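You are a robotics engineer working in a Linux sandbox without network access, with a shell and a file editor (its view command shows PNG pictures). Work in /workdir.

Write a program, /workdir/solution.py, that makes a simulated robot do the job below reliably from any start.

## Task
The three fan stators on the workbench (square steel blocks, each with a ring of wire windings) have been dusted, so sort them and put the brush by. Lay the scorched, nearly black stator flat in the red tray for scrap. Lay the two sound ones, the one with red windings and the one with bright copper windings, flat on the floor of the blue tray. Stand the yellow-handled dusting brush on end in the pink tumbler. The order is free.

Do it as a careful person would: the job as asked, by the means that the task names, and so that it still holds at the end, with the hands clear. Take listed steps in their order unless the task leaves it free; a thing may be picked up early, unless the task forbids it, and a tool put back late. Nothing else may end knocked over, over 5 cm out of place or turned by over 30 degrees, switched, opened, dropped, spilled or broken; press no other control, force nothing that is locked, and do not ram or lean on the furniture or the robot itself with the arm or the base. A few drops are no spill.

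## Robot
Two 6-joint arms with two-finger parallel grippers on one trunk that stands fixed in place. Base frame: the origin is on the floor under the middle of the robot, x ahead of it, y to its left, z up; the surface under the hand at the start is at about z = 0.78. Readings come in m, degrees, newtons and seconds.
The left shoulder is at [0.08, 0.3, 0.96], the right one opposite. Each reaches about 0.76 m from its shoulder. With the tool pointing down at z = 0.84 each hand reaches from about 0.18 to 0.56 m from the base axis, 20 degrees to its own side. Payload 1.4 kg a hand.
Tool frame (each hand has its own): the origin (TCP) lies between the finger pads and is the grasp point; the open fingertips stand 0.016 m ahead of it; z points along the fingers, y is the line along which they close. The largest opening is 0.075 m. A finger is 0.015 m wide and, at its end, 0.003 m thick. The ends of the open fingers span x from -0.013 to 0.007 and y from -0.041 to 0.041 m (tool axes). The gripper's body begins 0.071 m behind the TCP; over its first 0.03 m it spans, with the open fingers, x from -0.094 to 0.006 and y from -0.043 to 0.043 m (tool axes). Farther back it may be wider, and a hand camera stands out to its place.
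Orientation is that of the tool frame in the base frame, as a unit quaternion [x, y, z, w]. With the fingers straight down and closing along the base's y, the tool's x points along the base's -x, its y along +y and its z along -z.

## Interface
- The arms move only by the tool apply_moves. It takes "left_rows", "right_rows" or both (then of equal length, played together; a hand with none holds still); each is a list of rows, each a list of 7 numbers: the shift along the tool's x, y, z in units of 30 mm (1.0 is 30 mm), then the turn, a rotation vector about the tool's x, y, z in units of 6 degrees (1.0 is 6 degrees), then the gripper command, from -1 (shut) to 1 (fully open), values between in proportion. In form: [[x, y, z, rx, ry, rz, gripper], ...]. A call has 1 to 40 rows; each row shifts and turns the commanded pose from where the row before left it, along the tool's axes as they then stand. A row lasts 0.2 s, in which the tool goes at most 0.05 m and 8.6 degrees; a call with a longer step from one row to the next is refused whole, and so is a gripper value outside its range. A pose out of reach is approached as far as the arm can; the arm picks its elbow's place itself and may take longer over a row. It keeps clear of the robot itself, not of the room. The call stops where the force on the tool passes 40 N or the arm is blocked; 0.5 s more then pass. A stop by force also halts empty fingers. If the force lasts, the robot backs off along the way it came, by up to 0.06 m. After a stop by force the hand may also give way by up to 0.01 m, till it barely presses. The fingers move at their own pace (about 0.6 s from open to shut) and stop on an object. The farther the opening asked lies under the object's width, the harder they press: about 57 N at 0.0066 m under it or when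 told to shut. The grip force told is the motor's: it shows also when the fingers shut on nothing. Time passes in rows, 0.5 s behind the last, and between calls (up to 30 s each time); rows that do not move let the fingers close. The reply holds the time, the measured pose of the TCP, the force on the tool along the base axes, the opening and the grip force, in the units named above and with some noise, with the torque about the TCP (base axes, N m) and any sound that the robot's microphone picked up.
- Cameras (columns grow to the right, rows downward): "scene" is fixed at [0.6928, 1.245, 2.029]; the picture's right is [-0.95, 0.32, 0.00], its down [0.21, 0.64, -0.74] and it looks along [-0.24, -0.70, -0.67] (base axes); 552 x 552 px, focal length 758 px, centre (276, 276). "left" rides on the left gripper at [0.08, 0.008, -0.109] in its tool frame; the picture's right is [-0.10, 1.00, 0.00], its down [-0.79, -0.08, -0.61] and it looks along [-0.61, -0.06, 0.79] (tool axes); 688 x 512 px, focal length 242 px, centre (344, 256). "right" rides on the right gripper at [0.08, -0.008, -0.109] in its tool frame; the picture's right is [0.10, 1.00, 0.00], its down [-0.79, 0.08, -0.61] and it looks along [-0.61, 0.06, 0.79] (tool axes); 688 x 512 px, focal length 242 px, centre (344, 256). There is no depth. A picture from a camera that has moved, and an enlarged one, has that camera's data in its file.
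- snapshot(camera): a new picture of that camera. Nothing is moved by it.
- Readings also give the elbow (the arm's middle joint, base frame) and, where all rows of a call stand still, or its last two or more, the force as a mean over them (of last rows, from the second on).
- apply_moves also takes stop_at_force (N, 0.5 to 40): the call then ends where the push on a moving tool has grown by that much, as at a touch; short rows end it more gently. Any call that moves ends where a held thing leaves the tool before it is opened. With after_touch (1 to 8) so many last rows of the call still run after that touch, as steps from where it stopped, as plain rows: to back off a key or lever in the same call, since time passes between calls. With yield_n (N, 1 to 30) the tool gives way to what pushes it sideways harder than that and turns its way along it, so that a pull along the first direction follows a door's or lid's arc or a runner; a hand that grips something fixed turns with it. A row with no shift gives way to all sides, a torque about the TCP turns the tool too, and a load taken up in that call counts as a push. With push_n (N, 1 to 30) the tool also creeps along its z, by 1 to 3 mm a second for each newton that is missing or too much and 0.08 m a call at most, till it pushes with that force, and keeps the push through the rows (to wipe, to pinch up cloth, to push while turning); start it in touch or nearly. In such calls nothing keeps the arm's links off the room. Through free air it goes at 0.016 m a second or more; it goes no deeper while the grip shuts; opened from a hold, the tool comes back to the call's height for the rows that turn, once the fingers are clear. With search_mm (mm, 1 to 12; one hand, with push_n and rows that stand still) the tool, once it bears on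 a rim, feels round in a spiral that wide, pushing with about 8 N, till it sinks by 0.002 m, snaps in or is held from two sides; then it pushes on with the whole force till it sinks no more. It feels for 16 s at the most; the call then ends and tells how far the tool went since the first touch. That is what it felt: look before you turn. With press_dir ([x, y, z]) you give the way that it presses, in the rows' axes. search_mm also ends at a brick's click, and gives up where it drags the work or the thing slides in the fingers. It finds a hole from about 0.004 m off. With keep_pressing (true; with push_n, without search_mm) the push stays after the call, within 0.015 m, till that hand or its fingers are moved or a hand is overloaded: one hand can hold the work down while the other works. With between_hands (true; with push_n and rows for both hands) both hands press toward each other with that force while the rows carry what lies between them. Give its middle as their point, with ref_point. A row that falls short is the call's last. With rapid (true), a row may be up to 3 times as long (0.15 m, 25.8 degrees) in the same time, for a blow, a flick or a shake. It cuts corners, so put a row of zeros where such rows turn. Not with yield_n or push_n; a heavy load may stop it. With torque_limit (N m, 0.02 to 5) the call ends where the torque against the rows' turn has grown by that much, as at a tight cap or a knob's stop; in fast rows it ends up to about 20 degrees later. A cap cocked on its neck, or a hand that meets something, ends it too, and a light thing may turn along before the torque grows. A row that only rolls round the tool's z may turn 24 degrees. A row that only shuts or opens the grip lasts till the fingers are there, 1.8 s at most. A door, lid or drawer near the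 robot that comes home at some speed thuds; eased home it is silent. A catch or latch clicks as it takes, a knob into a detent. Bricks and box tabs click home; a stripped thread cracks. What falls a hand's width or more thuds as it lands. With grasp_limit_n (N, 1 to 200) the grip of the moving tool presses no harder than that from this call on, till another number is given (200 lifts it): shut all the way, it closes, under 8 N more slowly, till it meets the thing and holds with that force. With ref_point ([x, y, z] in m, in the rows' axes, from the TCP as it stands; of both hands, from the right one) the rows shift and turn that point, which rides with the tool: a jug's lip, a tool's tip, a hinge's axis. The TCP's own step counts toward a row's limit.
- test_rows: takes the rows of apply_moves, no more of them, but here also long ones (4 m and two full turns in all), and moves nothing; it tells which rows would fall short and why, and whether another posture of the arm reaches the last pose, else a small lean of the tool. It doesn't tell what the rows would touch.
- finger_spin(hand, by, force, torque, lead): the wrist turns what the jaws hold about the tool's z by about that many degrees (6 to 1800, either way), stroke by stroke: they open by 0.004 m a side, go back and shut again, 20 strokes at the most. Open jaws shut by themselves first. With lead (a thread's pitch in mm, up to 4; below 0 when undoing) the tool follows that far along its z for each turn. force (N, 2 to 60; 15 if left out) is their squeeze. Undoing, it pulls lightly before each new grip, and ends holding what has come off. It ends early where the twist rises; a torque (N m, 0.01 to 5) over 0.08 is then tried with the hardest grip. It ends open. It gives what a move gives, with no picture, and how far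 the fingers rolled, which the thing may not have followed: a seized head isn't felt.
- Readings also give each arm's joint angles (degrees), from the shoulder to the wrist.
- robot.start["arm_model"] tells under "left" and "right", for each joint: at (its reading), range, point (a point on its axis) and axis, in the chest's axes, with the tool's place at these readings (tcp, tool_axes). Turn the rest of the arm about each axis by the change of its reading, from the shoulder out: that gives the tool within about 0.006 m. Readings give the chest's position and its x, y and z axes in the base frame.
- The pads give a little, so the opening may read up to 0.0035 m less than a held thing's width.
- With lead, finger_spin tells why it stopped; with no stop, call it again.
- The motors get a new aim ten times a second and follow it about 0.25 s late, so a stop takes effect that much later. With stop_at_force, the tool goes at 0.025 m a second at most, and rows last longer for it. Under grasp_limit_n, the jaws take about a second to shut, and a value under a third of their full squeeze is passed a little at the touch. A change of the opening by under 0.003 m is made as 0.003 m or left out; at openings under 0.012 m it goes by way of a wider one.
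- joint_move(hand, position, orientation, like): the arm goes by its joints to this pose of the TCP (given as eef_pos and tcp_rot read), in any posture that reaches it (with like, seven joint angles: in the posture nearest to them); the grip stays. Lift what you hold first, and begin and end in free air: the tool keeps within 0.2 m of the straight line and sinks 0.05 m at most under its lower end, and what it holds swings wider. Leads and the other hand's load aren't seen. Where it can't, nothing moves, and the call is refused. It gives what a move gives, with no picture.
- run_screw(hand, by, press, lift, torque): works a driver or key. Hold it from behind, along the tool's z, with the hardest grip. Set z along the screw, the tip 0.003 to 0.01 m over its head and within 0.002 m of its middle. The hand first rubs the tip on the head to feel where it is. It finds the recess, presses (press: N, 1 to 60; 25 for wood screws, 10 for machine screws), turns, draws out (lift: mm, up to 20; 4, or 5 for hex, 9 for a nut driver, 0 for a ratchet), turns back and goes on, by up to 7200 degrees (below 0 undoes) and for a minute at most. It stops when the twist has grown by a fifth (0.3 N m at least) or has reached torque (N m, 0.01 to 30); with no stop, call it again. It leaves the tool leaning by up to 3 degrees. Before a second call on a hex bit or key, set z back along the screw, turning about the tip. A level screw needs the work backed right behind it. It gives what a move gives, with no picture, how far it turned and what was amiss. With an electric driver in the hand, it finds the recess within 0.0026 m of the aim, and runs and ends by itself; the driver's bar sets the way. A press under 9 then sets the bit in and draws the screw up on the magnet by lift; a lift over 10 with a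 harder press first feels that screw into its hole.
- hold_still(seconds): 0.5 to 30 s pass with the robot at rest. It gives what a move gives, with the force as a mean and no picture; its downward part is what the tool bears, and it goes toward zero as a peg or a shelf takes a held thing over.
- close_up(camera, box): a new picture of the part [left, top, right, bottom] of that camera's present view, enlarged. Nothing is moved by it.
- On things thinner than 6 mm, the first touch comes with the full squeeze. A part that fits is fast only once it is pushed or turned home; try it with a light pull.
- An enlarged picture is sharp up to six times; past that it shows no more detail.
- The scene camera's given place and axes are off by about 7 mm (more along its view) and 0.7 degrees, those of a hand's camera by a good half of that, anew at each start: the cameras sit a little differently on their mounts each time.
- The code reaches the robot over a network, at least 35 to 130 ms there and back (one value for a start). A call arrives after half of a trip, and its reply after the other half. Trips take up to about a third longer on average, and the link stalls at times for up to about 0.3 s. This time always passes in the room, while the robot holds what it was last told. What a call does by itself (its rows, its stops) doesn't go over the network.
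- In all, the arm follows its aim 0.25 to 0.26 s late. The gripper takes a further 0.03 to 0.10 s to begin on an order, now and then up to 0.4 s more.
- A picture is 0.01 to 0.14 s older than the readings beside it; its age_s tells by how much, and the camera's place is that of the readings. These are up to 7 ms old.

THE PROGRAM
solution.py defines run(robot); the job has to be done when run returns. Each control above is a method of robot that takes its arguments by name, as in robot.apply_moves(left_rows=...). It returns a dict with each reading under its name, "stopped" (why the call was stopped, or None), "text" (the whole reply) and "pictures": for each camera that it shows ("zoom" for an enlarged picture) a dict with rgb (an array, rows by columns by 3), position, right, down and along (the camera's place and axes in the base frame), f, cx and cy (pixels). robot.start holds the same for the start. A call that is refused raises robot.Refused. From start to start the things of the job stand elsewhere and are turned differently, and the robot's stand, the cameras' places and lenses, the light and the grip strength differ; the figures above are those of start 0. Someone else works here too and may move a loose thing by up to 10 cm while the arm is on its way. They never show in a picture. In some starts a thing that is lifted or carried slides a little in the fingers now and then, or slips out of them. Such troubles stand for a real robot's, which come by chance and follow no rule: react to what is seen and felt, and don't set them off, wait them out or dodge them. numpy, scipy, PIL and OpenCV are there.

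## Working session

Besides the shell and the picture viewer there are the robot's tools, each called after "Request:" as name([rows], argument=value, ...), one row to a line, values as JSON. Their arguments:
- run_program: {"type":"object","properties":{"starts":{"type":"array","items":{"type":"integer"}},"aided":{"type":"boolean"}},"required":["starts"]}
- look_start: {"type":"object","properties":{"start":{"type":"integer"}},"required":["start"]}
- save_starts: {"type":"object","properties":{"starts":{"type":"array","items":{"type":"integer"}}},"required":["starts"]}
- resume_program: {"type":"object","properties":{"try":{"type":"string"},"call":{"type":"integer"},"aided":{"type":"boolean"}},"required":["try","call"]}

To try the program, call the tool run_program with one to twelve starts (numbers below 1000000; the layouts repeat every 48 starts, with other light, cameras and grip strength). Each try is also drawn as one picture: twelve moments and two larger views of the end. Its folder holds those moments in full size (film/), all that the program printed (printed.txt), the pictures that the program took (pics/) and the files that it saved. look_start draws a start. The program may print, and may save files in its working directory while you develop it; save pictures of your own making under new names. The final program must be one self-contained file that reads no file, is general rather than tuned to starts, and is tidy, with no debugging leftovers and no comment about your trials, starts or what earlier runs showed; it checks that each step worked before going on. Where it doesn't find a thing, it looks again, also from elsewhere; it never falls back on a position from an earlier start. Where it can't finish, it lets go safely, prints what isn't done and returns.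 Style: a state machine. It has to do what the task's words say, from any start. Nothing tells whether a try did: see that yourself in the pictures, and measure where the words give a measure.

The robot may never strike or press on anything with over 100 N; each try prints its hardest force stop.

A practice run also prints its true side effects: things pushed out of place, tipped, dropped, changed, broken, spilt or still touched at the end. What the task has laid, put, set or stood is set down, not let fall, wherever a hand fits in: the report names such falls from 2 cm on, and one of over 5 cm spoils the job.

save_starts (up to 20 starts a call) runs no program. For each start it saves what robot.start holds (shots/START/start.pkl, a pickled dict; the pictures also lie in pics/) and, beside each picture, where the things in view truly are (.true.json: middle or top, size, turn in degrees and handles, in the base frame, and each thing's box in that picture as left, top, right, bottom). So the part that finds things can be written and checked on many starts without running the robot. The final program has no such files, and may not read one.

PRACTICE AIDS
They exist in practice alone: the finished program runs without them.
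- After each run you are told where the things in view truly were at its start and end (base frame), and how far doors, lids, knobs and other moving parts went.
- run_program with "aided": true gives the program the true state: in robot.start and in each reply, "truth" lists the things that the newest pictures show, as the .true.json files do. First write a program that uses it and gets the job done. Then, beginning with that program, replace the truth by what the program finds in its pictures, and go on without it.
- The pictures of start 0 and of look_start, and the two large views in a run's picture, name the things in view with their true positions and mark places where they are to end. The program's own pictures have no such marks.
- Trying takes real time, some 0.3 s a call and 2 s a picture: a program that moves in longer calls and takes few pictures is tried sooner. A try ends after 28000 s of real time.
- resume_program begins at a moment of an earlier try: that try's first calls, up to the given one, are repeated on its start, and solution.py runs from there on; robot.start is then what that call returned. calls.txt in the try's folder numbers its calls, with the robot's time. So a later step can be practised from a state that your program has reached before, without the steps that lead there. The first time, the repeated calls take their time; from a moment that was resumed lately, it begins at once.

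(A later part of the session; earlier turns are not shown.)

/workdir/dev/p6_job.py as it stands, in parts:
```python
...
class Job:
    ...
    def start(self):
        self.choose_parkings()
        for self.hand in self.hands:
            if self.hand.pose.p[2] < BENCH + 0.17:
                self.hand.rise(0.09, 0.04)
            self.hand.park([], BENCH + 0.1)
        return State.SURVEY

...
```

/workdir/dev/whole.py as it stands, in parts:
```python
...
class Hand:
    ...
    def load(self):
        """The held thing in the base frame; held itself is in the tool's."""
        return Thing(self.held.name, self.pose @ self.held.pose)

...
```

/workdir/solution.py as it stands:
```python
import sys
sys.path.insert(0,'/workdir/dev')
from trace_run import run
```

Request:
run_program(starts=[250,262,298,265,266,267,268,269,270,271,272,273], aided=true)

```text
start 250: the program ran to its end; ended at 217 s after 201 calls; force stops 0; side effects: none; picture: runs/035_start250/film.png
truly, at the start (base frame, m): scorched fan stator middle [0.228, -0.199, 0.802], turned 53.0 degrees; red tray top [0.43, -0.136, 0.783], turned -140.0 degrees; red fan stator middle [0.243, -0.425, 0.799], turned -28.0 degrees; blue tray top [0.002, -0.497, 0.783], turned 30.0 degrees; copper fan stator middle [0.385, -0.425, 0.804], turned 93.0 degrees; yellow dusting brush middle [0.201, -0.283, 0.785], turned -41.0 degrees; pink tumbler middle [0.353, -0.268, 0.829], turned -166.0 degrees; red tray middle [0.43, -0.136, 0.805], turned -140.0 degrees; blue tray middle [0.002, -0.497, 0.794], turned 30.0 degrees; hank of copper wire middle [0.403, -0.608, 0.786], turned -125.0 degrees; fan rotor middle [0.578, -0.223, 0.796], turned -115.0 degrees; fan regulator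 board middle [0.145, -0.675, 0.788], turned -131.0 degrees; test key middle [0.537, -0.568, 0.832], slid to -0.0 (shut 0.0, open 0.002); stator bolt middle [0.613, -0.118, 0.783], turned -175.0 degrees; tester power key middle [0.573, -0.604, 0.832], slid to -0.0 (shut 0.0, open 0.002)
truly, at the end (base frame, m): scorched fan stator middle [0.431, -0.141, 0.805], turned 40.0 degrees; red tray top [0.43, -0.136, 0.783], turned -140.0 degrees; red fan stator middle [-0.043, -0.521, 0.802], turned 120.0 degrees; blue tray top [0.002, -0.497, 0.783], turned 30.0 degrees; copper fan stator middle [0.042, -0.49, 0.806], turned 16.0 degrees; yellow dusting brush middle [0.342, -0.276, 0.862], turned -142.0 degrees; pink tumbler middle [0.357, -0.265, 0.829], turned -165.0 degrees; fan regulator board middle [0.145, -0.675, 0.788], turned -131.0 degrees; blue tray middle [0.002, -0.497, 0.794], turned 30.0 degrees; hank of copper wire middle [0.403, -0.608, 0.786], turned -125.0 degrees; hank of burnt wire middle [0.368, -0.686, 0.786], turned -125.0 degrees; lead of the bench iron middle [0.195, -0.83, 0.786]; bench scale tare button middle [0.395, -0.756, 0.799], slid to -0.0 (shut 0.0, open 0.002); test key middle [0.537, -0.568, 0.832], slid to -0.0 (shut 0.0, open 0.002); station power key middle [0.339, -0.905, 0.87], slid to -0.0 (shut 0.0, open 0.002); blue soldering iron middle [0.178, -0.949, 0.822], turned -45.0 degrees
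truly, parts that move: test key slides from 0 (shut) to 2 (open) mm: -0 at the start, -0 to -0 on the way, -0 at the end; tester power key slides from 0 (shut) to 2 (open) mm: -0 at the start, -0 to -0 on the way, -0 at the end; bench scale tare button slides from 0 (shut) to 2 (open) mm: -0 at the start, -0 to -0 on the way, -0 at the end; station power key slides from 0 (shut) to 2 (open) mm: -0 at the start, -0 to -0 on the way, -0 at the end
Stopped in START: Stopped('out of reach')
Stopped in SURVEY: Stopped('out of reach')
All done.
calls 201 t 212.6 real 243 tries {'scorched stator': 1, 'red stator': 1, 'copper stator': 1, 'brush': 2}

start 262: the program ran to its end; ended at 212 s after 189 calls; force stops 0; side effects: none; picture: runs/035_start262/film.png
truly, at the start (base frame, m): scorched fan stator middle [0.323, 0.032, 0.802], turned 109.0 degrees; red tray top [0.395, 0.219, 0.783], turned 12.0 degrees; red fan stator middle [0.531, -0.207, 0.799], turned 9.0 degrees; blue tray top [0.341, -0.294, 0.783], turned 88.0 degrees; copper fan stator middle [0.533, -0.02, 0.804], turned 179.0 degrees; yellow dusting brush middle [0.324, -0.114, 0.785], turned 139.0 degrees; pink tumbler middle [0.588, 0.082, 0.829], turned -142.0 degrees; blue tray middle [0.341, -0.294, 0.794], turned 88.0 degrees; red tray middle [0.395, 0.219, 0.805], turned 12.0 degrees; stator bolt middle [0.517, 0.35, 0.783], turned -130.0 degrees; fan rotor middle [0.567, 0.251, 0.796], turned -70.0 degrees; fan regulator board middle [0.58, -0.375, 0.788], turned -86.0 degrees; stator bolt middle [0.585, 0.383, 0.783], turned -60.0 degrees; fan capacitor middle [0.55, 0.54, 0.787], turned -30.0 degrees; hank of copper wire middle [0.715, -0.145, 0.786], turned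 -80.0 degrees; hank of burnt wire middle [0.745, -0.225, 0.786], turned -80.0 degrees
truly, at the end (base frame, m): scorched fan stator middle [0.394, 0.218, 0.805], turned 103.0 degrees; red tray top [0.395, 0.219, 0.783], turned 12.0 degrees; red fan stator middle [0.347, -0.246, 0.802], turned 86.0 degrees; blue tray top [0.341, -0.294, 0.783], turned 88.0 degrees; copper fan stator middle [0.342, -0.336, 0.806], turned -107.0 degrees; yellow dusting brush middle [0.579, 0.073, 0.858], turned -151.0 degrees; pink tumbler middle [0.588, 0.082, 0.829], turned -142.0 degrees; blue tray middle [0.341, -0.294, 0.794], turned 88.0 degrees
truly, parts that move: bench scale tare button slides from 0 (shut) to 2 (open) mm: -0 at the start, -0 to -0 on the way, -0 at the end; test key slides from 0 (shut) to 2 (open) mm: -0 at the start, -0 to -0 on the way, -0 at the end; tester power key slides from 0 (shut) to 2 (open) mm: -0 at the start, -0 to -0 on the way, -0 at the end; third right small parts cabinet drawer slides from 0 (shut) to 125 (open) mm: 0 at the start, 0 to 0 on the way, 0 at the end; bottom right small parts cabinet drawer slides from 0 (shut) to 125 (open) mm: 0 at the start, 0 to 0 on the way, 0 at the end
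All done.
calls 189 t 206.0 real 209 tries {'scorched stator': 1, 'red stator': 1, 'copper stator': 1, 'brush': 1}

start 298: the program ran to its end; ended at 246 s after 221 calls; force stops 0; side effects: none; picture: runs/035_start298/film.png
truly, at the start (base frame, m): scorched fan stator middle [0.228, -0.199, 0.802], turned 53.0 degrees; red tray top [0.43, -0.136, 0.783], turned -140.0 degrees; red fan stator middle [0.243, -0.425, 0.799], turned -28.0 degrees; blue tray top [0.002, -0.497, 0.783], turned 30.0 degrees; copper fan stator middle [0.385, -0.425, 0.804], turned 93.0 degrees; yellow dusting brush middle [0.201, -0.283, 0.785], turned -41.0 degrees; pink tumbler middle [0.353, -0.268, 0.829], turned -166.0 degrees; red tray middle [0.43, -0.136, 0.805], turned -140.0 degrees; blue tray middle [0.002, -0.497, 0.794], turned 30.0 degrees; hank of copper wire middle [0.403, -0.608, 0.786], turned -125.0 degrees; fan rotor middle [0.578, -0.223, 0.796], turned -115.0 degrees; fan regulator board middle [0.145, -0.675, 0.788], turned -131.0 degrees; test key middle [0.537, -0.568, 0.832], slid to -0.0 (shut 0.0, open 0.002); stator bolt middle [0.613, -0.118, 0.783], turned -175.0 degrees; tester power key middle [0.573, -0.604, 0.832], slid to -0.0 (shut 0.0, open 0.002)
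truly, at the end (base frame, m): scorched fan stator middle [0.429, -0.139, 0.805], turned 39.0 degrees; red tray top [0.43, -0.136, 0.783], turned -140.0 degrees; red fan stator middle [0.044, -0.489, 0.802], turned 120.0 degrees; blue tray top [0.002, -0.497, 0.783], turned 30.0 degrees; copper fan stator middle [-0.033, -0.514, 0.806], turned -58.0 degrees; yellow dusting brush middle [0.343, -0.279, 0.862], turned -136.0 degrees; pink tumbler middle [0.356, -0.266, 0.829], turned -166.0 degrees; fan regulator board middle [0.145, -0.675, 0.788], turned -131.0 degrees; blue tray middle [0.002, -0.497, 0.794], turned 30.0 degrees; hank of copper wire middle [0.403, -0.608, 0.786], turned -125.0 degrees; hank of burnt wire middle [0.368, -0.686, 0.786], turned -125.0 degrees; lead of the bench iron middle [0.195, -0.83, 0.786]; bench scale tare button middle [0.395, -0.756, 0.799], slid to -0.0 (shut 0.0, open 0.002); test key middle [0.537, -0.568, 0.832], slid to -0.0 (shut 0.0, open 0.002); station power key middle [0.339, -0.905, 0.87], slid to -0.0 (shut 0.0, open 0.002); blue soldering iron middle [0.178, -0.949, 0.822], turned -45.0 degrees
truly, parts that move: test key slides from 0 (shut) to 2 (open) mm: -0 at the start, -0 to -0 on the way, -0 at the end; tester power key slides from 0 (shut) to 2 (open) mm: -0 at the start, -0 to -0 on the way, -0 at the end; station power key slides from 0 (shut) to 2 (open) mm: -0 at the start, -0 to -0 on the way, -0 at the end; bench scale tare button slides from 0 (shut) to 2 (open) mm: -0 at the start, -0 to -0 on the way, -0 at the end
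Stopped in START: Stopped('out of reach')
Stopped in SURVEY: Stopped('out of reach')
Stopped in SURVEY: Stopped('out of reach')
Stopped in SURVEY: Stopped('out of reach')
Stopped in SURVEY: Stopped('out of reach')
Stopped in CARRY: Stopped('stopped in row 10 (right hand): the held thing left the tool; the commanded pose is now the measured one')
All done.
calls 221 t 242.2 real 282 tries {'scorched stator': 1, 'red stator': 2, 'copper stator': 1, 'brush': 1}

start 265: the program ran to its end; ended at 287 s after 282 calls; force stops 0; side effects: none; picture: runs/035_start265/film.png
truly, at the start (base frame, m): scorched fan stator middle [0.301, -0.039, 0.802], turned -34.0 degrees; red tray top [0.345, 0.186, 0.783], turned 15.0 degrees; red fan stator middle [0.515, -0.226, 0.799], turned 11.0 degrees; blue tray top [0.378, -0.376, 0.783], turned 87.0 degrees; copper fan stator middle [0.491, -0.109, 0.804], turned 47.0 degrees; yellow dusting brush middle [0.328, -0.11, 0.785], turned 0.0 degrees; pink tumbler middle [0.471, -0.005, 0.829], turned 70.0 degrees; blue tray middle [0.378, -0.376, 0.794], turned 87.0 degrees; red tray middle [0.345, 0.186, 0.805], turned 15.0 degrees; stator bolt middle [0.517, 0.3, 0.783], turned -130.0 degrees; fan rotor middle [0.567, 0.201, 0.796], turned -70.0 degrees; stator bolt middle [0.585, 0.333, 0.783], turned -60.0 degrees; fan regulator board middle [0.58, -0.425, 0.788], turned -86.0 degrees; fan capacitor middle [0.55, 0.49, 0.787], turned -30.0 degrees; hank of copper wire middle [0.715, -0.195, 0.786], turned -80.0 degrees; hank of burnt wire middle [0.745, -0.275, 0.786], turned -80.0 degrees
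truly, at the end (base frame, m): scorched fan stator middle [0.348, 0.185, 0.805], turned -76.0 degrees; red tray top [0.345, 0.186, 0.783], turned 15.0 degrees; red fan stator middle [0.383, -0.337, 0.802], turned -2.0 degrees; blue tray top [0.378, -0.376, 0.783], turned 87.0 degrees; copper fan stator middle [0.377, -0.418, 0.806], turned -3.0 degrees; yellow dusting brush middle [0.469, -0.02, 0.86], turned -137.0 degrees; pink tumbler middle [0.471, -0.005, 0.829], turned 70.0 degrees; blue tray middle [0.378, -0.376, 0.794], turned 87.0 degrees
truly, parts that move: bench scale tare button slides from 0 (shut) to 2 (open) mm: -0 at the start, -0 to -0 on the way, -0 at the end; test key slides from 0 (shut) to 2 (open) mm: -0 at the start, -0 to -0 on the way, -0 at the end; tester power key slides from 0 (shut) to 2 (open) mm: -0 at the start, -0 to -0 on the way, -0 at the end
Stopped in LIFT: Stopped('stopped in row 7 (left hand): the held thing left the tool; the commanded pose is now the measured one')
All done.
calls 282 t 287.4 real 290 tries {'scorched stator': 2, 'red stator': 1, 'copper stator': 1, 'brush': 1}

start 266: the program ran to its end; ended at 201 s after 178 calls; force stops 0; side effects: none; picture: runs/035_start266/film.png
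truly, at the start (base frame, m): scorched fan stator middle [0.352, -0.012, 0.802], turned -133.0 degrees; red tray top [0.395, 0.155, 0.783], turned -80.0 degrees; red fan stator middle [0.608, -0.165, 0.799], turned 93.0 degrees; blue tray top [0.46, -0.365, 0.783], turned 92.0 degrees; copper fan stator middle [0.502, -0.031, 0.804], turned 13.0 degrees; yellow dusting brush middle [0.381, -0.131, 0.785], turned 19.0 degrees; pink tumbler middle [0.581, 0.057, 0.829], turned 178.0 degrees; blue tray middle [0.46, -0.365, 0.794], turned 92.0 degrees; red tray middle [0.395, 0.155, 0.805], turned -80.0 degrees; stator bolt middle [0.567, 0.3, 0.783], turned -130.0 degrees; fan rotor middle [0.617, 0.201, 0.796], turned -70.0 degrees; stator bolt middle [0.635, 0.333, 0.783], turned -60.0 degrees; fan regulator board middle [0.63, -0.425, 0.788], turned -86.0 degrees; fan capacitor middle [0.6, 0.49, 0.787], turned -30.0 degrees; hank of copper wire middle [0.765, -0.195, 0.786], turned -80.0 degrees; hank of burnt wire middle [0.795, -0.275, 0.786], turned -80.0 degrees
truly, at the end (base frame, m): scorched fan stator middle [0.395, 0.157, 0.805], turned -81.0 degrees; red tray top [0.395, 0.155, 0.783], turned -80.0 degrees; red fan stator middle [0.46, -0.408, 0.802], turned 3.0 degrees; copper fan stator middle [0.459, -0.321, 0.806], turned -87.0 degrees; yellow dusting brush middle [0.576, 0.075, 0.862], turned 105.0 degrees; pink tumbler middle [0.581, 0.057, 0.829], turned 179.0 degrees; blue tray middle [0.46, -0.365, 0.794], turned 92.0 degrees
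truly, parts that move: test key slides from 0 (shut) to 2 (open) mm: -0 at the start, -0 to -0 on the way, -0 at the end; tester power key slides from 0 (shut) to 2 (open) mm: -0 at the start, -0 to -0 on the way, -0 at the end; bench scale tare button slides from 0 (shut) to 2 (open) mm: -0 at the start, -0 to -0 on the way, -0 at the end
All done.
calls 178 t 198.0 real 193 tries {'scorched stator': 1, 'red stator': 1, 'copper stator': 1, 'brush': 1}

start 267: the program ran to its end; ended at 246 s after 234 calls; force stops 0; side effects: none; picture: runs/035_start267/film.png
truly, at the start (base frame, m): scorched fan stator middle [0.442, 0.059, 0.802], turned 122.0 degrees; red tray top [0.431, 0.249, 0.783], turned -18.0 degrees; red fan stator middle [0.564, -0.166, 0.799], turned 102.0 degrees; blue tray top [0.444, -0.341, 0.783], turned 38.0 degrees; copper fan stator middle [0.643, -0.071, 0.804], turned 156.0 degrees; yellow dusting brush middle [0.523, -0.006, 0.785], turned -89.0 degrees; pink tumbler middle [0.613, 0.081, 0.829], turned -131.0 degrees; red tray middle [0.431, 0.249, 0.805], turned -18.0 degrees; blue tray middle [0.444, -0.341, 0.794], turned 38.0 degrees; stator bolt middle [0.617, 0.35, 0.783], turned -130.0 degrees; fan rotor middle [0.667, 0.251, 0.796], turned -70.0 degrees; fan regulator board middle [0.68, -0.375, 0.788], turned -86.0 degrees; stator bolt middle [0.663, 0.447, 0.783], turned 20.0 degrees; fan capacitor middle [0.65, 0.54, 0.787], turned -30.0 degrees
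truly, at the end (base frame, m): scorched fan stator middle [0.434, 0.252, 0.805], turned 163.0 degrees; red tray top [0.431, 0.249, 0.783], turned -18.0 degrees; red fan stator middle [0.475, -0.317, 0.802], turned 128.0 degrees; blue tray top [0.444, -0.341, 0.783], turned 38.0 degrees; copper fan stator middle [0.407, -0.367, 0.806], turned -143.0 degrees; yellow dusting brush middle [0.63, 0.073, 0.862], turned -27.0 degrees; pink tumbler middle [0.613, 0.081, 0.829], turned -131.0 degrees
truly, parts that move: test key slides from 0 (shut) to 2 (open) mm: -0 at the start, -0 to -0 on the way, -0 at the end; tester power key slides from 0 (shut) to 2 (open) mm: -0 at the start, -0 to -0 on the way, -0 at the end
All done.
calls 234 t 242.3 real 233 tries {'scorched stator': 1, 'red stator': 1, 'brush': 1, 'copper stator': 2}

start 268: the program ran to its end; ended at 199 s after 174 calls; force stops 0; side effects: none; picture: runs/035_start268/film.png
truly, at the start (base frame, m): scorched fan stator middle [0.366, 0.045, 0.802], turned 103.0 degrees; red tray top [0.411, 0.21, 0.783], turned 3.0 degrees; red fan stator middle [0.451, -0.201, 0.799], turned -25.0 degrees; blue tray top [0.438, -0.364, 0.783], turned 4.0 degrees; copper fan stator middle [0.608, -0.078, 0.804], turned -114.0 degrees; yellow dusting brush middle [0.423, -0.086, 0.785], turned 145.0 degrees; pink tumbler middle [0.465, 0.032, 0.829], turned -167.0 degrees; blue tray middle [0.438, -0.364, 0.794], turned 4.0 degrees; red tray middle [0.411, 0.21, 0.805], turned 3.0 degrees; stator bolt middle [0.567, 0.3, 0.783], turned -130.0 degrees; fan rotor middle [0.617, 0.201, 0.796], turned -70.0 degrees; stator bolt middle [0.635, 0.333, 0.783], turned -60.0 degrees; fan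 regulator board middle [0.63, -0.425, 0.788], turned -86.0 degrees; hank of copper wire middle [0.765, -0.195, 0.786], turned -80.0 degrees; hank of burnt wire middle [0.795, -0.275, 0.786], turned -80.0 degrees; lead of the bench iron middle [0.775, -0.499, 0.786]
truly, at the end (base frame, m): scorched fan stator middle [0.411, 0.21, 0.805], turned 136.0 degrees; red tray top [0.411, 0.21, 0.783], turned 3.0 degrees; red fan stator middle [0.483, -0.363, 0.802], turned -87.0 degrees; blue tray top [0.438, -0.364, 0.783], turned 3.0 degrees; copper fan stator middle [0.398, -0.367, 0.806], turned -177.0 degrees; yellow dusting brush middle [0.459, 0.015, 0.862], turned -106.0 degrees; pink tumbler middle [0.465, 0.032, 0.829], turned -167.0 degrees; blue tray middle [0.438, -0.364, 0.794], turned 3.0 degrees
truly, parts that move: test key slides from 0 (shut) to 2 (open) mm: -0 at the start, -0 to -0 on the way, -0 at the end; bench scale tare button slides from 0 (shut) to 2 (open) mm: -0 at the start, -0 to -0 on the way, -0 at the end
All done.
calls 174 t 194.0 real 200 tries {'red stator': 1, 'scorched stator': 1, 'brush': 1, 'copper stator': 1}

start 269: the program ran to its end; ended at 255 s after 207 calls; force stops 0; side effects: none; picture: runs/035_start269/film.png
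truly, at the start (base frame, m): scorched fan stator middle [0.435, 0.072, 0.802], turned 162.0 degrees; red tray top [0.413, 0.342, 0.783], turned -156.0 degrees; red fan stator middle [0.614, -0.206, 0.799], turned -14.0 degrees; blue tray top [0.395, -0.351, 0.783], turned -87.0 degrees; copper fan stator middle [0.639, -0.09, 0.804], turned 165.0 degrees; yellow dusting brush middle [0.394, -0.037, 0.785], turned -17.0 degrees; pink tumbler middle [0.552, 0.137, 0.829], turned -120.0 degrees; red tray middle [0.413, 0.342, 0.805], turned -156.0 degrees; blue tray middle [0.395, -0.351, 0.794], turned -87.0 degrees; stator bolt middle [0.567, 0.35, 0.783], turned -130.0 degrees; fan rotor middle [0.617, 0.251, 0.796], turned -70.0 degrees; fan regulator board middle [0.63, -0.375, 0.788], turned -86.0 degrees; stator bolt middle [0.635, 0.383, 0.783], turned -60.0 degrees; stator bolt middle [0.613, 0.447, 0.783], turned 20.0 degrees; fan capacitor middle [0.6, 0.54, 0.787], turned -30.0 degrees; hank of copper wire middle [0.765, -0.145, 0.786], turned -80.0 degrees
truly, at the end (base frame, m): scorched fan stator middle [0.409, 0.339, 0.805], turned -157.0 degrees; red tray top [0.413, 0.342, 0.783], turned -156.0 degrees; red fan stator middle [0.391, -0.389, 0.802], turned -87.0 degrees; blue tray top [0.395, -0.351, 0.783], turned -87.0 degrees; copper fan stator middle [0.393, -0.307, 0.806], turned 91.0 degrees; yellow dusting brush middle [0.542, 0.132, 0.858], turned -148.0 degrees; pink tumbler middle [0.552, 0.137, 0.829], turned -120.0 degrees; blue tray middle [0.395, -0.351, 0.794], turned -87.0 degrees; red tray middle [0.413, 0.342, 0.805], turned -156.0 degrees
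truly, parts that move: test key slides from 0 (shut) to 2 (open) mm: -0 at the start, -0 to -0 on the way, -0 at the end; bench scale tare button slides from 0 (shut) to 2 (open) mm: -0 at the start, -0 to -0 on the way, -0 at the end; tester power key slides from 0 (shut) to 2 (open) mm: -0 at the start, -0 to -0 on the way, -0 at the end
Stopped in LIFT: Stopped('stopped in row 8 (left hand): the held thing left the tool; the commanded pose is now the measured one')
All done.
calls 207 t 250.1 real 223 tries {'scorched stator': 2, 'red stator': 1, 'brush': 1, 'copper stator': 1}

start 270: the program ran to its end; ended at 212 s after 187 calls; force stops 0; side effects: none; picture: runs/035_start270/film.png
truly, at the start (base frame, m): scorched fan stator middle [0.347, 0.013, 0.802], turned -172.0 degrees; red tray top [0.401, 0.204, 0.783], turned -179.0 degrees; red fan stator middle [0.51, -0.168, 0.799], turned -20.0 degrees; blue tray top [0.375, -0.316, 0.783], turned 84.0 degrees; copper fan stator middle [0.481, -0.052, 0.804], turned -43.0 degrees; yellow dusting brush middle [0.334, -0.135, 0.785], turned 149.0 degrees; pink tumbler middle [0.532, 0.108, 0.829], turned 37.0 degrees; blue tray middle [0.375, -0.316, 0.794], turned 84.0 degrees; red tray middle [0.401, 0.204, 0.805], turned -179.0 degrees; stator bolt middle [0.517, 0.35, 0.783], turned -130.0 degrees; fan rotor middle [0.567, 0.251, 0.796], turned -70.0 degrees; fan regulator board middle [0.58, -0.375, 0.788], turned -86.0 degrees; fan capacitor middle [0.55, 0.54, 0.787], turned -30.0 degrees; hank of copper wire middle [0.715, -0.145, 0.786], turned -80.0 degrees; hank of burnt wire middle [0.745, -0.225, 0.786], turned -80.0 degrees; lead of the bench iron middle [0.725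, -0.449, 0.786]
truly, at the end (base frame, m): scorched fan stator middle [0.397, 0.209, 0.805], turned -180.0 degrees; red tray top [0.401, 0.204, 0.783], turned -179.0 degrees; red fan stator middle [0.384, -0.278, 0.802], turned -6.0 degrees; blue tray top [0.375, -0.316, 0.783], turned 84.0 degrees; copper fan stator middle [0.376, -0.353, 0.806], turned -96.0 degrees; yellow dusting brush middle [0.529, 0.097, 0.859], turned -144.0 degrees; pink tumbler middle [0.533, 0.108, 0.829], turned 37.0 degrees; blue tray middle [0.375, -0.316, 0.794], turned 84.0 degrees
truly, parts that move: bench scale tare button slides from 0 (shut) to 2 (open) mm: -0 at the start, -0 to -0 on the way, -0 at the end; test key slides from 0 (shut) to 2 (open) mm: -0 at the start, -0 to -0 on the way, -0 at the end; tester power key slides from 0 (shut) to 2 (open) mm: -0 at the start, -0 to -0 on the way, -0 at the end
All done.
calls 187 t 207.8 real 211 tries {'scorched stator': 1, 'red stator': 1, 'copper stator': 2, 'brush': 1}

start 271: the program ran to its end; ended at 203 s after 177 calls; force stops 0; side effects: none; picture: runs/035_start271/film.png
truly, at the start (base frame, m): scorched fan stator middle [0.398, 0.031, 0.802], turned 21.0 degrees; red tray top [0.43, 0.345, 0.783], turned 82.0 degrees; red fan stator middle [0.59, -0.181, 0.799], turned -152.0 degrees; blue tray top [0.427, -0.348, 0.783], turned 164.0 degrees; copper fan stator middle [0.619, -0.08, 0.804], turned -7.0 degrees; yellow dusting brush middle [0.43, -0.095, 0.785], turned -131.0 degrees; pink tumbler middle [0.498, 0.049, 0.829], turned 118.0 degrees; red tray middle [0.43, 0.345, 0.805], turned 82.0 degrees; blue tray middle [0.427, -0.348, 0.794], turned 164.0 degrees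; stator bolt middle [0.567, 0.35, 0.783], turned -130.0 degrees; fan rotor middle [0.617, 0.251, 0.796], turned -70.0 degrees; fan regulator board middle [0.63, -0.375, 0.788], turned -86.0 degrees; stator bolt middle [0.635, 0.383, 0.783], turned -60.0 degrees; stator bolt middle [0.613, 0.447, 0.783], turned 20.0 degrees; fan capacitor middle [0.6, 0.54, 0.787], turned -30.0 degrees; hank of copper wire middle [0.765, -0.145, 0.786], turned -80.0 degrees
truly, at the end (base frame, m): scorched fan stator middle [0.429, 0.345, 0.805], turned 82.0 degrees; red tray top [0.43, 0.345, 0.783], turned 82.0 degrees; red fan stator middle [0.465, -0.356, 0.802], turned 166.0 degrees; blue tray top [0.427, -0.348, 0.783], turned 164.0 degrees; copper fan stator middle [0.396, -0.339, 0.806], turned -12.0 degrees; yellow dusting brush middle [0.494, 0.038, 0.863], turned -118.0 degrees; pink tumbler middle [0.5, 0.05, 0.829], turned 118.0 degrees; blue tray middle [0.427, -0.348, 0.794], turned 164.0 degrees; red tray middle [0.43, 0.345, 0.805], turned 82.0 degrees
truly, parts that move: test key slides from 0 (shut) to 2 (open) mm: -0 at the start, -0 to -0 on the way, -0 at the end; tester power key slides from 0 (shut) to 2 (open) mm: -0 at the start, -0 to -0 on the way, -0 at the end; station power key slides from 0 (shut) to 2 (open) mm: -0 at the start, -0 to -0 on the way, -0 at the end; bench scale tare button slides from 0 (shut) to 2 (open) mm: -0 at the start, -0 to -0 on the way, -0 at the end
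All done.
calls 177 t 198.9 real 205 tries {'scorched stator': 1, 'red stator': 1, 'copper stator': 1, 'brush': 1}

start 272: the program ran to its end; ended at 267 s after 247 calls; force stops 0; side effects: none; picture: runs/035_start272/film.png
truly, at the start (base frame, m): scorched fan stator middle [0.466, 0.112, 0.802], turned 164.0 degrees; red tray top [0.46, 0.246, 0.783], turned -89.0 degrees; red fan stator middle [0.557, -0.215, 0.799], turned 75.0 degrees; blue tray top [0.453, -0.389, 0.783], turned 162.0 degrees; copper fan stator middle [0.514, -0.012, 0.804], turned -24.0 degrees; yellow dusting brush middle [0.424, -0.133, 0.785], turned 165.0 degrees; pink tumbler middle [0.648, -0.005, 0.829], turned -157.0 degrees; red tray middle [0.46, 0.246, 0.805], turned -89.0 degrees; blue tray middle [0.453, -0.389, 0.794], turned 162.0 degrees; stator bolt middle [0.617, 0.3, 0.783], turned -130.0 degrees; fan rotor middle [0.667, 0.201, 0.796], turned -70.0 degrees; stator bolt middle [0.685, 0.333, 0.783], turned -60.0 degrees; fan regulator board middle [0.68, -0.425, 0.788], turned -86.0 degrees; fan capacitor middle [0.65, 0.49, 0.787], turned -30.0 degrees; hank of copper wire middle [0.815, -0.195, 0.786], turned -80.0 degrees
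truly, at the end (base frame, m): scorched fan stator middle [0.463, 0.246, 0.805], turned -178.0 degrees; red tray top [0.46, 0.246, 0.783], turned -89.0 degrees; red fan stator middle [0.412, -0.375, 0.802], turned 72.0 degrees; blue tray top [0.452, -0.391, 0.783], turned 163.0 degrees; copper fan stator middle [0.488, -0.382, 0.806], turned -107.0 degrees; yellow dusting brush middle [0.644, -0.015, 0.858], turned -131.0 degrees; pink tumbler middle [0.65, -0.004, 0.829], turned -157.0 degrees; blue tray middle [0.452, -0.391, 0.794], turned 163.0 degrees
truly, parts that move: test key slides from 0 (shut) to 2 (open) mm: -0 at the start, -0 to -0 on the way, -0 at the end; bench scale tare button slides from 0 (shut) to 2 (open) mm: -0 at the start, -0 to -0 on the way, -0 at the end; tester power key slides from 0 (shut) to 2 (open) mm: -0 at the start, -0 to -0 on the way, -0 at the end
All done.
calls 247 t 263.2 real 272 tries {'scorched stator': 1, 'red stator': 2, 'copper stator': 1, 'brush': 2}

start 273: the program ran to its end; ended at 234 s after 205 calls; force stops 0; side effects: none; picture: runs/035_start273/film.png
truly, at the start (base frame, m): scorched fan stator middle [0.34, 0.038, 0.802], turned 26.0 degrees; red tray top [0.395, 0.349, 0.783], turned -71.0 degrees; red fan stator middle [0.5, -0.2, 0.799], turned -21.0 degrees; blue tray top [0.317, -0.34, 0.783], turned -77.0 degrees; copper fan stator middle [0.558, -0.056, 0.804], turned 115.0 degrees; yellow dusting brush middle [0.334, -0.085, 0.785], turned -1.0 degrees; pink tumbler middle [0.435, 0.025, 0.829], turned 105.0 degrees; red tray middle [0.395, 0.349, 0.805], turned -71.0 degrees; blue tray middle [0.317, -0.34, 0.794], turned -77.0 degrees; stator bolt middle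 [0.517, 0.35, 0.783], turned -130.0 degrees; fan rotor middle [0.567, 0.251, 0.796], turned -70.0 degrees; fan regulator board middle [0.58, -0.375, 0.788], turned -86.0 degrees; stator bolt middle [0.585, 0.383, 0.783], turned -60.0 degrees; stator bolt middle [0.563, 0.447, 0.783], turned 20.0 degrees; fan capacitor middle [0.55, 0.54, 0.787], turned -30.0 degrees; hank of copper wire middle [0.715, -0.145, 0.786], turned -80.0 degrees
truly, at the end (base frame, m): scorched fan stator middle [0.398, 0.351, 0.805], turned 109.0 degrees; red tray top [0.395, 0.349, 0.783], turned -71.0 degrees; red fan stator middle [0.309, -0.304, 0.802], turned 12.0 degrees; blue tray top [0.317, -0.34, 0.783], turned -77.0 degrees; copper fan stator middle [0.328, -0.371, 0.806], turned 14.0 degrees; yellow dusting brush middle [0.426, 0.039, 0.863], turned 147.0 degrees; pink tumbler middle [0.435, 0.025, 0.829], turned 105.0 degrees; blue tray middle [0.317, -0.34, 0.794], turned -77.0 degrees; red tray middle [0.395, 0.349, 0.805], turned -71.0 degrees
truly, parts that move: bench scale tare button slides from 0 (shut) to 2 (open) mm: -0 at the start, -0 to -0 on the way, -0 at the end; test key slides from 0 (shut) to 2 (open) mm: -0 at the start, -0 to -0 on the way, -0 at the end; tester power key slides from 0 (shut) to 2 (open) mm: -0 at the start, -0 to -0 on the way, -0 at the end
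All done.
calls 205 t 230.9 real 235 tries {'scorched stator': 1, 'red stator': 1, 'copper stator': 2, 'brush': 1}
```

```bash
cd /workdir/dev; python3 brief.py '035*' | cut -c1-300; python3 - <<'E'
import pickle,numpy as np
for r in('035_start250','035_start298'):
  F=pickle.load(open(f'/workdir/runs/{r}/forces.pkl','rb'))
  for f in F[:16]: print(f[0],f[1],np.round(f[2]),np.round(f[3]))
E
```

```text
== 035_start250
 2REC 4REC
17 scorched r 0.6 10  to red | g619 34fit:scorched0.39 sT[-1,-4,-3] t-2/-6 REL[1,0,1]
52 red r 1.5 0  to blue | g599 sT[5,-2,3] sT[10,-1,5] t4/-12 REL[-12,-1,0]
97 copper r 1.5 5  to blue | g619 sT[3,-5,0] sT[4,-5,4] 127<force [ 2.  3. 28.] q [-96.   0.   0. 144.  29.  88. -27.]> 128<force [ 3.  6. 35.] q [-96.   1.   0. 144.  29.  88. -27.]> t2/-24 REL[-3,2,1]
141 brush r 0.6 -15 [40,0,12]  to tumbler | 146fit:brush0.09 146sightF:brush 146REC
156 brush r 1.4 -15 [40,0,12]  to tumbler | t2/-9 g249 sT[9,0,6] t-2/-12 REL[-4,1,-9]
== 035_start262

16 scorched l 0.5 0  to red | g619 34fit:scorched0.0 sF[3,8,-2] t-3/-6 REL[-3,-8,0]
54 red r 1.0 15  to blue | g599 75fit:red0.19 sF[-4,-6,-1] t-2/-6 REL[5,5,1]
96 copper r 1.2 40  to blue | g619 107load[1,3,0][1,9,1]gap0.0619 110load[-3,1,9][1,8,0]gap0.0619 sT[2,5,1] 115load[-3,1,9][1,8,0]gap0.0619 sT[1,4,0] t2/-6 REL[0,-6,4]
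136 brush r 0.4 -10 [39,0,12]  to tumbler | t1/-12 g249 sT[1,7,-5] t-13/-26 REL[0,-9,-9]
== 035_start265
 16found5s: 27found5s: 49found7l:redtr[48,13],blutr[-4,54],redst[14,-12],brubr[14,-12]
50 scorched l 0.5 0  to red | g619 63<STOP stopped in row 7 (left hand): the held thing left the tool; the c> 63REC 76found5s:
76 red r 0.9 0  to blue | g599 sT[-5,-1,2] t2/-6 REL[7,-2,1] 120found5s: 132found5s:
132 copper r 0.8 10  to blue | g619 sT[-5,1,1] sT[-5,2,1] t1/-6 REL[5,-4,2] 184found5s:
184 scorched l 1.3 0  to red | g619 sT[-4,5,-1] t0/-6 REL[3,-5,1] 228found5s:
228 brush r 2.2 -10 [39,0,12]  to tumbler | t2/-6 g252 sT[1,4,0] t-10/-18 REL[5,0,-8] 274found5s: 281found4r:tumtu[-2,14],redtr[-9,19],scost[-9,16],brubr[10,29]tilt74
== 035_start266

13 scorched l 0.5 0  to red | g619 sT[-2,-1,-4] t-4/-6 REL[-1,1,1]
54 red r 1.5 35  to blue | g601 sT[6,2,3] t4/-6 REL[-4,-4,2]
94 copper r 1.0 35  to blue | g621 sT[4,-4,-2] t-1/-6 REL[-1,5,2]
131 brush r 0.5 -5 [37,0,11]  to tumbler | t-1/-12 g252 sT[5,1,6] t-4/-15 REL[-4,1,-9]
== 035_start267

14 scorched l 0.5 5  to red | g619 sT[-3,-4,0] t-1/-6 REL[4,4,1]
57 red r 1.2 25  to blue | g599 sT[-2,-1,-1] t-2/-6 REL[1,0,0]
101 brush r 1.1 -20 [41,0,12]  to tumbler | t3/-12 g251 sT[-3,3,-3] t-13/-24 REL[6,-2,-8]
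150 copper r 3.7 45 [-9,-9,26] DRAG [-78,-45] to None | g t-6/-20
183 copper r 1.1 35  to blue | g619 205fit:copper0.38 sT[0,0,0] 211fit:copper0.32 sT[-1,1,0] t-1/-6 REL[-4,0,1]
== 035_start268

15 red r 0.8 0  to blue | g598 32fit:red0.0 sF[-3,-5,4] t4/-6 REL[4,4,0]
51 scorched l 1.5 35  to red | g619 sT[4,-2,3] t1/-6 REL[-2,3,1]
87 brush r 0.4 -10 [39,0,12]  to tumbler | t2/-10 g25 sT[0,1,-2] t-12/-24 REL[0,0,-9]
132 copper r 2.1 45  to blue | g619 sT[-1,-5,-1] t-3/-6 REL[0,4,1]
== 035_start269

13 scorched l 0.5 0  to red | g619 27<STOP stopped in row 8 (left hand): the held thing left the tool; the c> 27REC
37 scorched l 1.3 0  to red | g619 57fit:scorched0.38 sT[-3,-2,-4] t-3/-6 REL[-1,3,2]
75 red r 1.5 35  to blue | g599 97fit:red0.38 sT[1,1,-2] t-3/-6 REL[-5,1,1]
115 brush r 0.8 0 [36,0,11]  to tumbler | t3/-12 g251 sT[-4,1,-3] t-12/-24 REL[9,0,-9] 164found7s:brubr[-6,-10]tilt65
164 copper r 2.9 45 [-16,0,4]  to blue | g619 sT[-3,1,-6] t-7/-6 REL[2,2,1] 207found7s:brubr[-5,-12]tilt66
== 035_start270

13 scorched l 0.5 0  to red | g62 31fit:scorched0.06 sF[0,1,-3] t-4/-6 REL[-3,2,1]
49 red r 0.9 10  to blue | g597 sT[0,3,-2] t-2/-6 REL[2,-5,1]
86 copper r 0.9 -10  to blue | 89sightF:copper 89REC
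99 copper r 1.6 0  to blue | g62 sT[0,-2,-3] t-3/-6 REL[0,2,2]
135 brush r 0.4 -10 [39,0,12]  to tumbler | t3/-6 g251 sT[0,4,-1] t-9/-26 REL[6,-3,-9]
== 035_start271

13 scorched l 1.1 30  to red | g618 sT[2,1,-1] t-1/-6 REL[-1,-1,0]
50 red r 1.3 30  to blue | g598 sT[-2,-2,-2] t-1/-6 REL[1,0,2]
90 copper r 1.7 45  to blue | g618 sT[-4,2,-2] t-1/-6 REL[8,-3,3]
131 brush r 2.0 25 [43,0,12]  to tumbler | t0/-11 g249 sT[8,11,5] t-5/-18 REL[-4,-10,-9]
== 035_start272

14 scorched l 0.5 0  to red | g619 32fit:scorched0.27 sF[-7,0,3] t2/-6 REL[8,1,0]
52 red r 1.0 20  to blue | 56fit:red0.13 56sightF:red 56REC
68 copper r 1.7 30  to blue | g619 90fit:copper0.02 sF[4,-15,2] 95fit:copper0.23 sF[5,-15,2] t4/-6 REL[-2,15,5]
115 red r 2.9 40  to blue | g6 134load[6,0,0][1,-8,0]gap0.0597 sT[-4,1,-1] 140load[6,0,0][1,-8,0]gap0.0597 sT[-3,2,0] t0/-6 REL[1,-1,1]
161 brush r 1.9 0 [36,0,11]  to None | t1/-12 g251 sT[-2,0,1] t3/-11 REL[2,-1,3]
200 brush r 0.4 -10 [39,0,12]  to tumbler | t3/-12 g251 sT[-4,3,-1] t-9/-19 REL[4,-2,-8] 247found7s:brubr[12,-2]tilt68
== 035_start273

13 scorched l 0.7 0  to red | g619 sT[-2,-3,-1] t-1/-6 REL[4,3,1]
51 red r 0.9 5  to blue | g598 75fit:red0.36 sT[2,2,1] t1/-6 REL[-1,-3,1]
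93 copper r 1.3 30  to blue | 99fit:copper0.07 99sightF:copper 99REC
110 brush r 0.4 -5 [37,0,11]  to tumbler | t0/-14 g253 sT[1,-6,1] t-9/-23 REL[0,8,-9]
156 copper r 3.4 45  to blue | g621 sT[3,-6,0] sT[1,-6,-1] t-2/-6 REL[0,8,1]
== 035_start298
 2REC 4REC 6REC 9REC 11REC
23 scorched r 0.6 10  to red | g618 40fit:scorched0.14 sF[-1,0,0] t1/-6 REL[1,-1,1]
58 red r 1.5 0  to blue | g599 71<STOP stopped in row 10 (right hand): the held thing left the tool; the> 71REC
82 copper r 2.0 0  to blue | g618 sT[-4,-5,-6] sT[4,-5,0] t1/-6 REL[-4,5,1]
130 brush r 0.6 -10 [39,0,12]  to tumbler | t0/-9 g252 sT[10,5,6] t-4/-12 REL[-8,-7,-9]
176 red r 3.1 0  to blue | g599 sT[6,0,2] sT[3,0,-1] t0/-7 REL[-3,0,1]
1 start [-1.  0. -1.] [ -0. -51.   0. 163.  27.  90. -16.]
2 start [-2. -0. -1.] [ -0. -51.   0. 163.  27.  90. -16.]
3 recover [-2.  1. -0.] [ -0. -51.   0. 163.  27.  90. -16.]
4 survey [-2.  0. -2.] [ -0. -51.   0. 163.  27.  90. -16.]
5 recover [-2.  0. -2.] [ -0. -51.   0. 163.  27.  90. -16.]
6 survey [2. 2. 2.] [-70. -15.   0. 104.  65.  90.  -0.]
7 survey [ 2.  1. -0.] [-52.  -6.   0.  91.  20.  76.  -6.]
8 survey [1. 0. 0.] [-70. -15.   0. 104.  65.  90.   0.]
18 approach [ 1. -1.  2.] [ 27. -13.   0. 138.  50.  99.  63.]
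20 approach [ 0. -1.  1.] [ 27. -13.   0. 138.  50.  99.  63.]
22 approach [-0.  0.  3.] [ 29.  -8.   0. 144.  39. 101.  61.]
23 approach [ 0. -1.  1.] [ 30.  -8.   0. 144.  39. 101.  60.]
25 grasp [ 2. -0.  2.] [ 30.  -2.   0. 149.  28. 102.  61.]
26 grasp [ 1. -1.  2.] [ 30.  -1.   0. 148.  28. 102.  61.]
27 lift [ 0. -1. -6.] [ 31. -10.   0. 141.  46. 102.  61.]
28 lift [-1.  1. -2.] [ 30. -10.   0. 142.  44. 102.  62.]
1 start [-1.  0. -2.] [ -0. -51.   0. 163.  27.  90. -16.]
2 start [-3. -0. -2.] [ -0. -51.   0. 163.  27.  90. -16.]
3 recover [-0.  0. -3.] [ -0. -51.   0. 163.  27.  90. -16.]
4 survey [-2.  1. -1.] [ -0. -51.   0. 163.  27.  90. -16.]
5 recover [-1.  1. -1.] [ -0. -51.   0. 163.  27.  90. -16.]
6 survey [ 0.  1. -4.] [ -0. -51.   0. 163.  27.  90. -16.]
7 recover [-0.  1. -2.] [ -0. -51.   0. 163.  27.  90. -16.]
8 survey [ 0. -1. -0.] [-70. -15.   0. 103.  65.  90.  -0.]
9 survey [-2.  2. -4.] [  0. -52.   0. 164.  29.  91. -16.]
10 recover [-1.  0. -2.] [  0. -52.   0. 164.  29.  91. -16.]
11 survey [-1.  1. -2.] [  0. -52.   0. 164.  29.  91. -16.]
12 recover [-1.  1. -2.] [  0. -52.   0. 164.  29.  91. -16.]
13 survey [ 3. -4.  3.] [-57.  -9.   0.  98.  42.  76.  -4.]
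14 survey [-1.  0. -1.] [-70. -14.   0. 104.  65.  89.  -0.]
24 approach [-3. -1. -0.] [ 26. -13.   0. 138.  49.  99.  61.]
26 approach [-1.  0. -0.] [ 26. -13.   0. 138.  49.  99.  61.]
```

```bash
cd /workdir/dev; cat > probe3.py <<'E'
import numpy as np,re
from scipy.spatial.transform import Rotation
def run(robot):
    for h in('left','right'):
        R=Rotation.from_quat(robot.start[h+'_tcp_rot']).as_matrix()
        for up in(0,10,20,35,45):
            o=[]
            for out in(0,3,6,10,14,18,22,26,30,35):
                if np.hypot(out,up)>49.5: continue
                v=R.T@np.array([out,0,up])/30
                r=robot.test_rows(**{h+'_rows':[[*map(float,v),0,0,0,1]]})
                t=r['text'];o.append(f"{out}:{'X' if 'body' in t else 'ok'}")
                if up==0 and out in(0,30): print(t[:300])
            print(h,up,' '.join(o))
E
printf "import sys\nsys.path.insert(0,'/workdir/dev')\nfrom probe3 import run\n" > /workdir/solution.py
```

```text
(no output)
```

Request:
run_program(starts=[298], aided=true)

```text
start 298: the program ran to its end; ended at 9 s after 92 calls; force stops 0; side effects: none; picture: runs/036_start298/film.png
truly, at the start (base frame, m): scorched fan stator middle [0.228, -0.199, 0.802], turned 53.0 degrees; red tray top [0.43, -0.136, 0.783], turned -140.0 degrees; red fan stator middle [0.243, -0.425, 0.799], turned -28.0 degrees; blue tray top [0.002, -0.497, 0.783], turned 30.0 degrees; copper fan stator middle [0.385, -0.425, 0.804], turned 93.0 degrees; yellow dusting brush middle [0.201, -0.283, 0.785], turned -41.0 degrees; pink tumbler middle [0.353, -0.268, 0.829], turned -166.0 degrees; red tray middle [0.43, -0.136, 0.805], turned -140.0 degrees; blue tray middle [0.002, -0.497, 0.794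], turned 30.0 degrees; hank of copper wire middle [0.403, -0.608, 0.786], turned -125.0 degrees; fan rotor middle [0.578, -0.223, 0.796], turned -115.0 degrees; fan regulator board middle [0.145, -0.675, 0.788], turned -131.0 degrees; test key middle [0.537, -0.568, 0.832], slid to -0.0 (shut 0.0, open 0.002); stator bolt middle [0.613, -0.118, 0.783], turned -175.0 degrees; tester power key middle [0.573, -0.604, 0.832], slid to -0.0 (shut 0.0, open 0.002)
truly, at the end (base frame, m): scorched fan stator middle [0.228, -0.199, 0.802], turned 53.0 degrees; red tray top [0.43, -0.136, 0.783], turned -140.0 degrees; red fan stator middle [0.243, -0.425, 0.799], turned -28.0 degrees; blue tray top [0.002, -0.497, 0.783], turned 30.0 degrees; copper fan stator middle [0.385, -0.425, 0.804], turned 93.0 degrees; yellow dusting brush middle [0.201, -0.283, 0.785], turned -41.0 degrees; pink tumbler middle [0.353, -0.268, 0.829], turned -166.0 degrees; red tray middle [0.43, -0.136, 0.805], turned -140.0 degrees; blue tray middle [0.002, -0.497, 0.794], turned 30.0 degrees; hank of copper wire middle [0.403, -0.608, 0.786], turned -125.0 degrees; fan rotor middle [0.578, -0.223, 0.796], turned -115.0 degrees; fan regulator board middle [0.145, -0.675, 0.788], turned -131.0 degrees; test key middle [0.537, -0.568, 0.832], slid to -0.0 (shut 0.0, open 0.002); stator bolt middle [0.613, -0.118, 0.783], turned -175.0 degrees; tester power key middle [0.573, -0.604, 0.832], slid to -0.0 (shut 0.0, open 0.002)
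truly, parts that move: test key slides from 0 (shut) to 2 (open) mm: -0 at the start, -0 to -0 on the way, -0 at the end; tester power key slides from 0 (shut) to 2 (open) mm: -0 at the start, -0 to -0 on the way, -0 at the end
every row is in reach
every row is in reach
left 0 0:ok 3:ok 6:ok 10:ok 14:ok 18:ok 22:ok 26:ok 30:ok 35:ok
left 10 0:X 3:X 6:X 10:X 14:ok 18:ok 22:ok 26:ok 30:ok 35:ok
left 20 0:X 3:X 6:X 10:X 14:X 18:X 22:ok 26:ok 30:ok 35:ok
left 35 0:X 3:X 6:X 10:X 14:X 18:X 22:X 26:X 30:X 35:X
left 45 0:X 3:X 6:X 10:X 14:X 18:X
every row is in reach
every row is in reach
right 0 0:ok 3:ok 6:ok 10:ok 14:ok 18:ok 22:ok 26:ok 30:ok 35:ok
right 10 0:X 3:X 6:X 10:X 14:X 18:X 22:ok 26:ok 30:ok 35:ok
right 20 0:X 3:X 6:X 10:X 14:X 18:X 22:X 26:X 30:X 35:X
right 35 0:X 3:X 6:X 10:X 14:X 18:X 22:X 26:X 30:X 35:X
right 45 0:X 3:X 6:X 10:X 14:X 18:X
```

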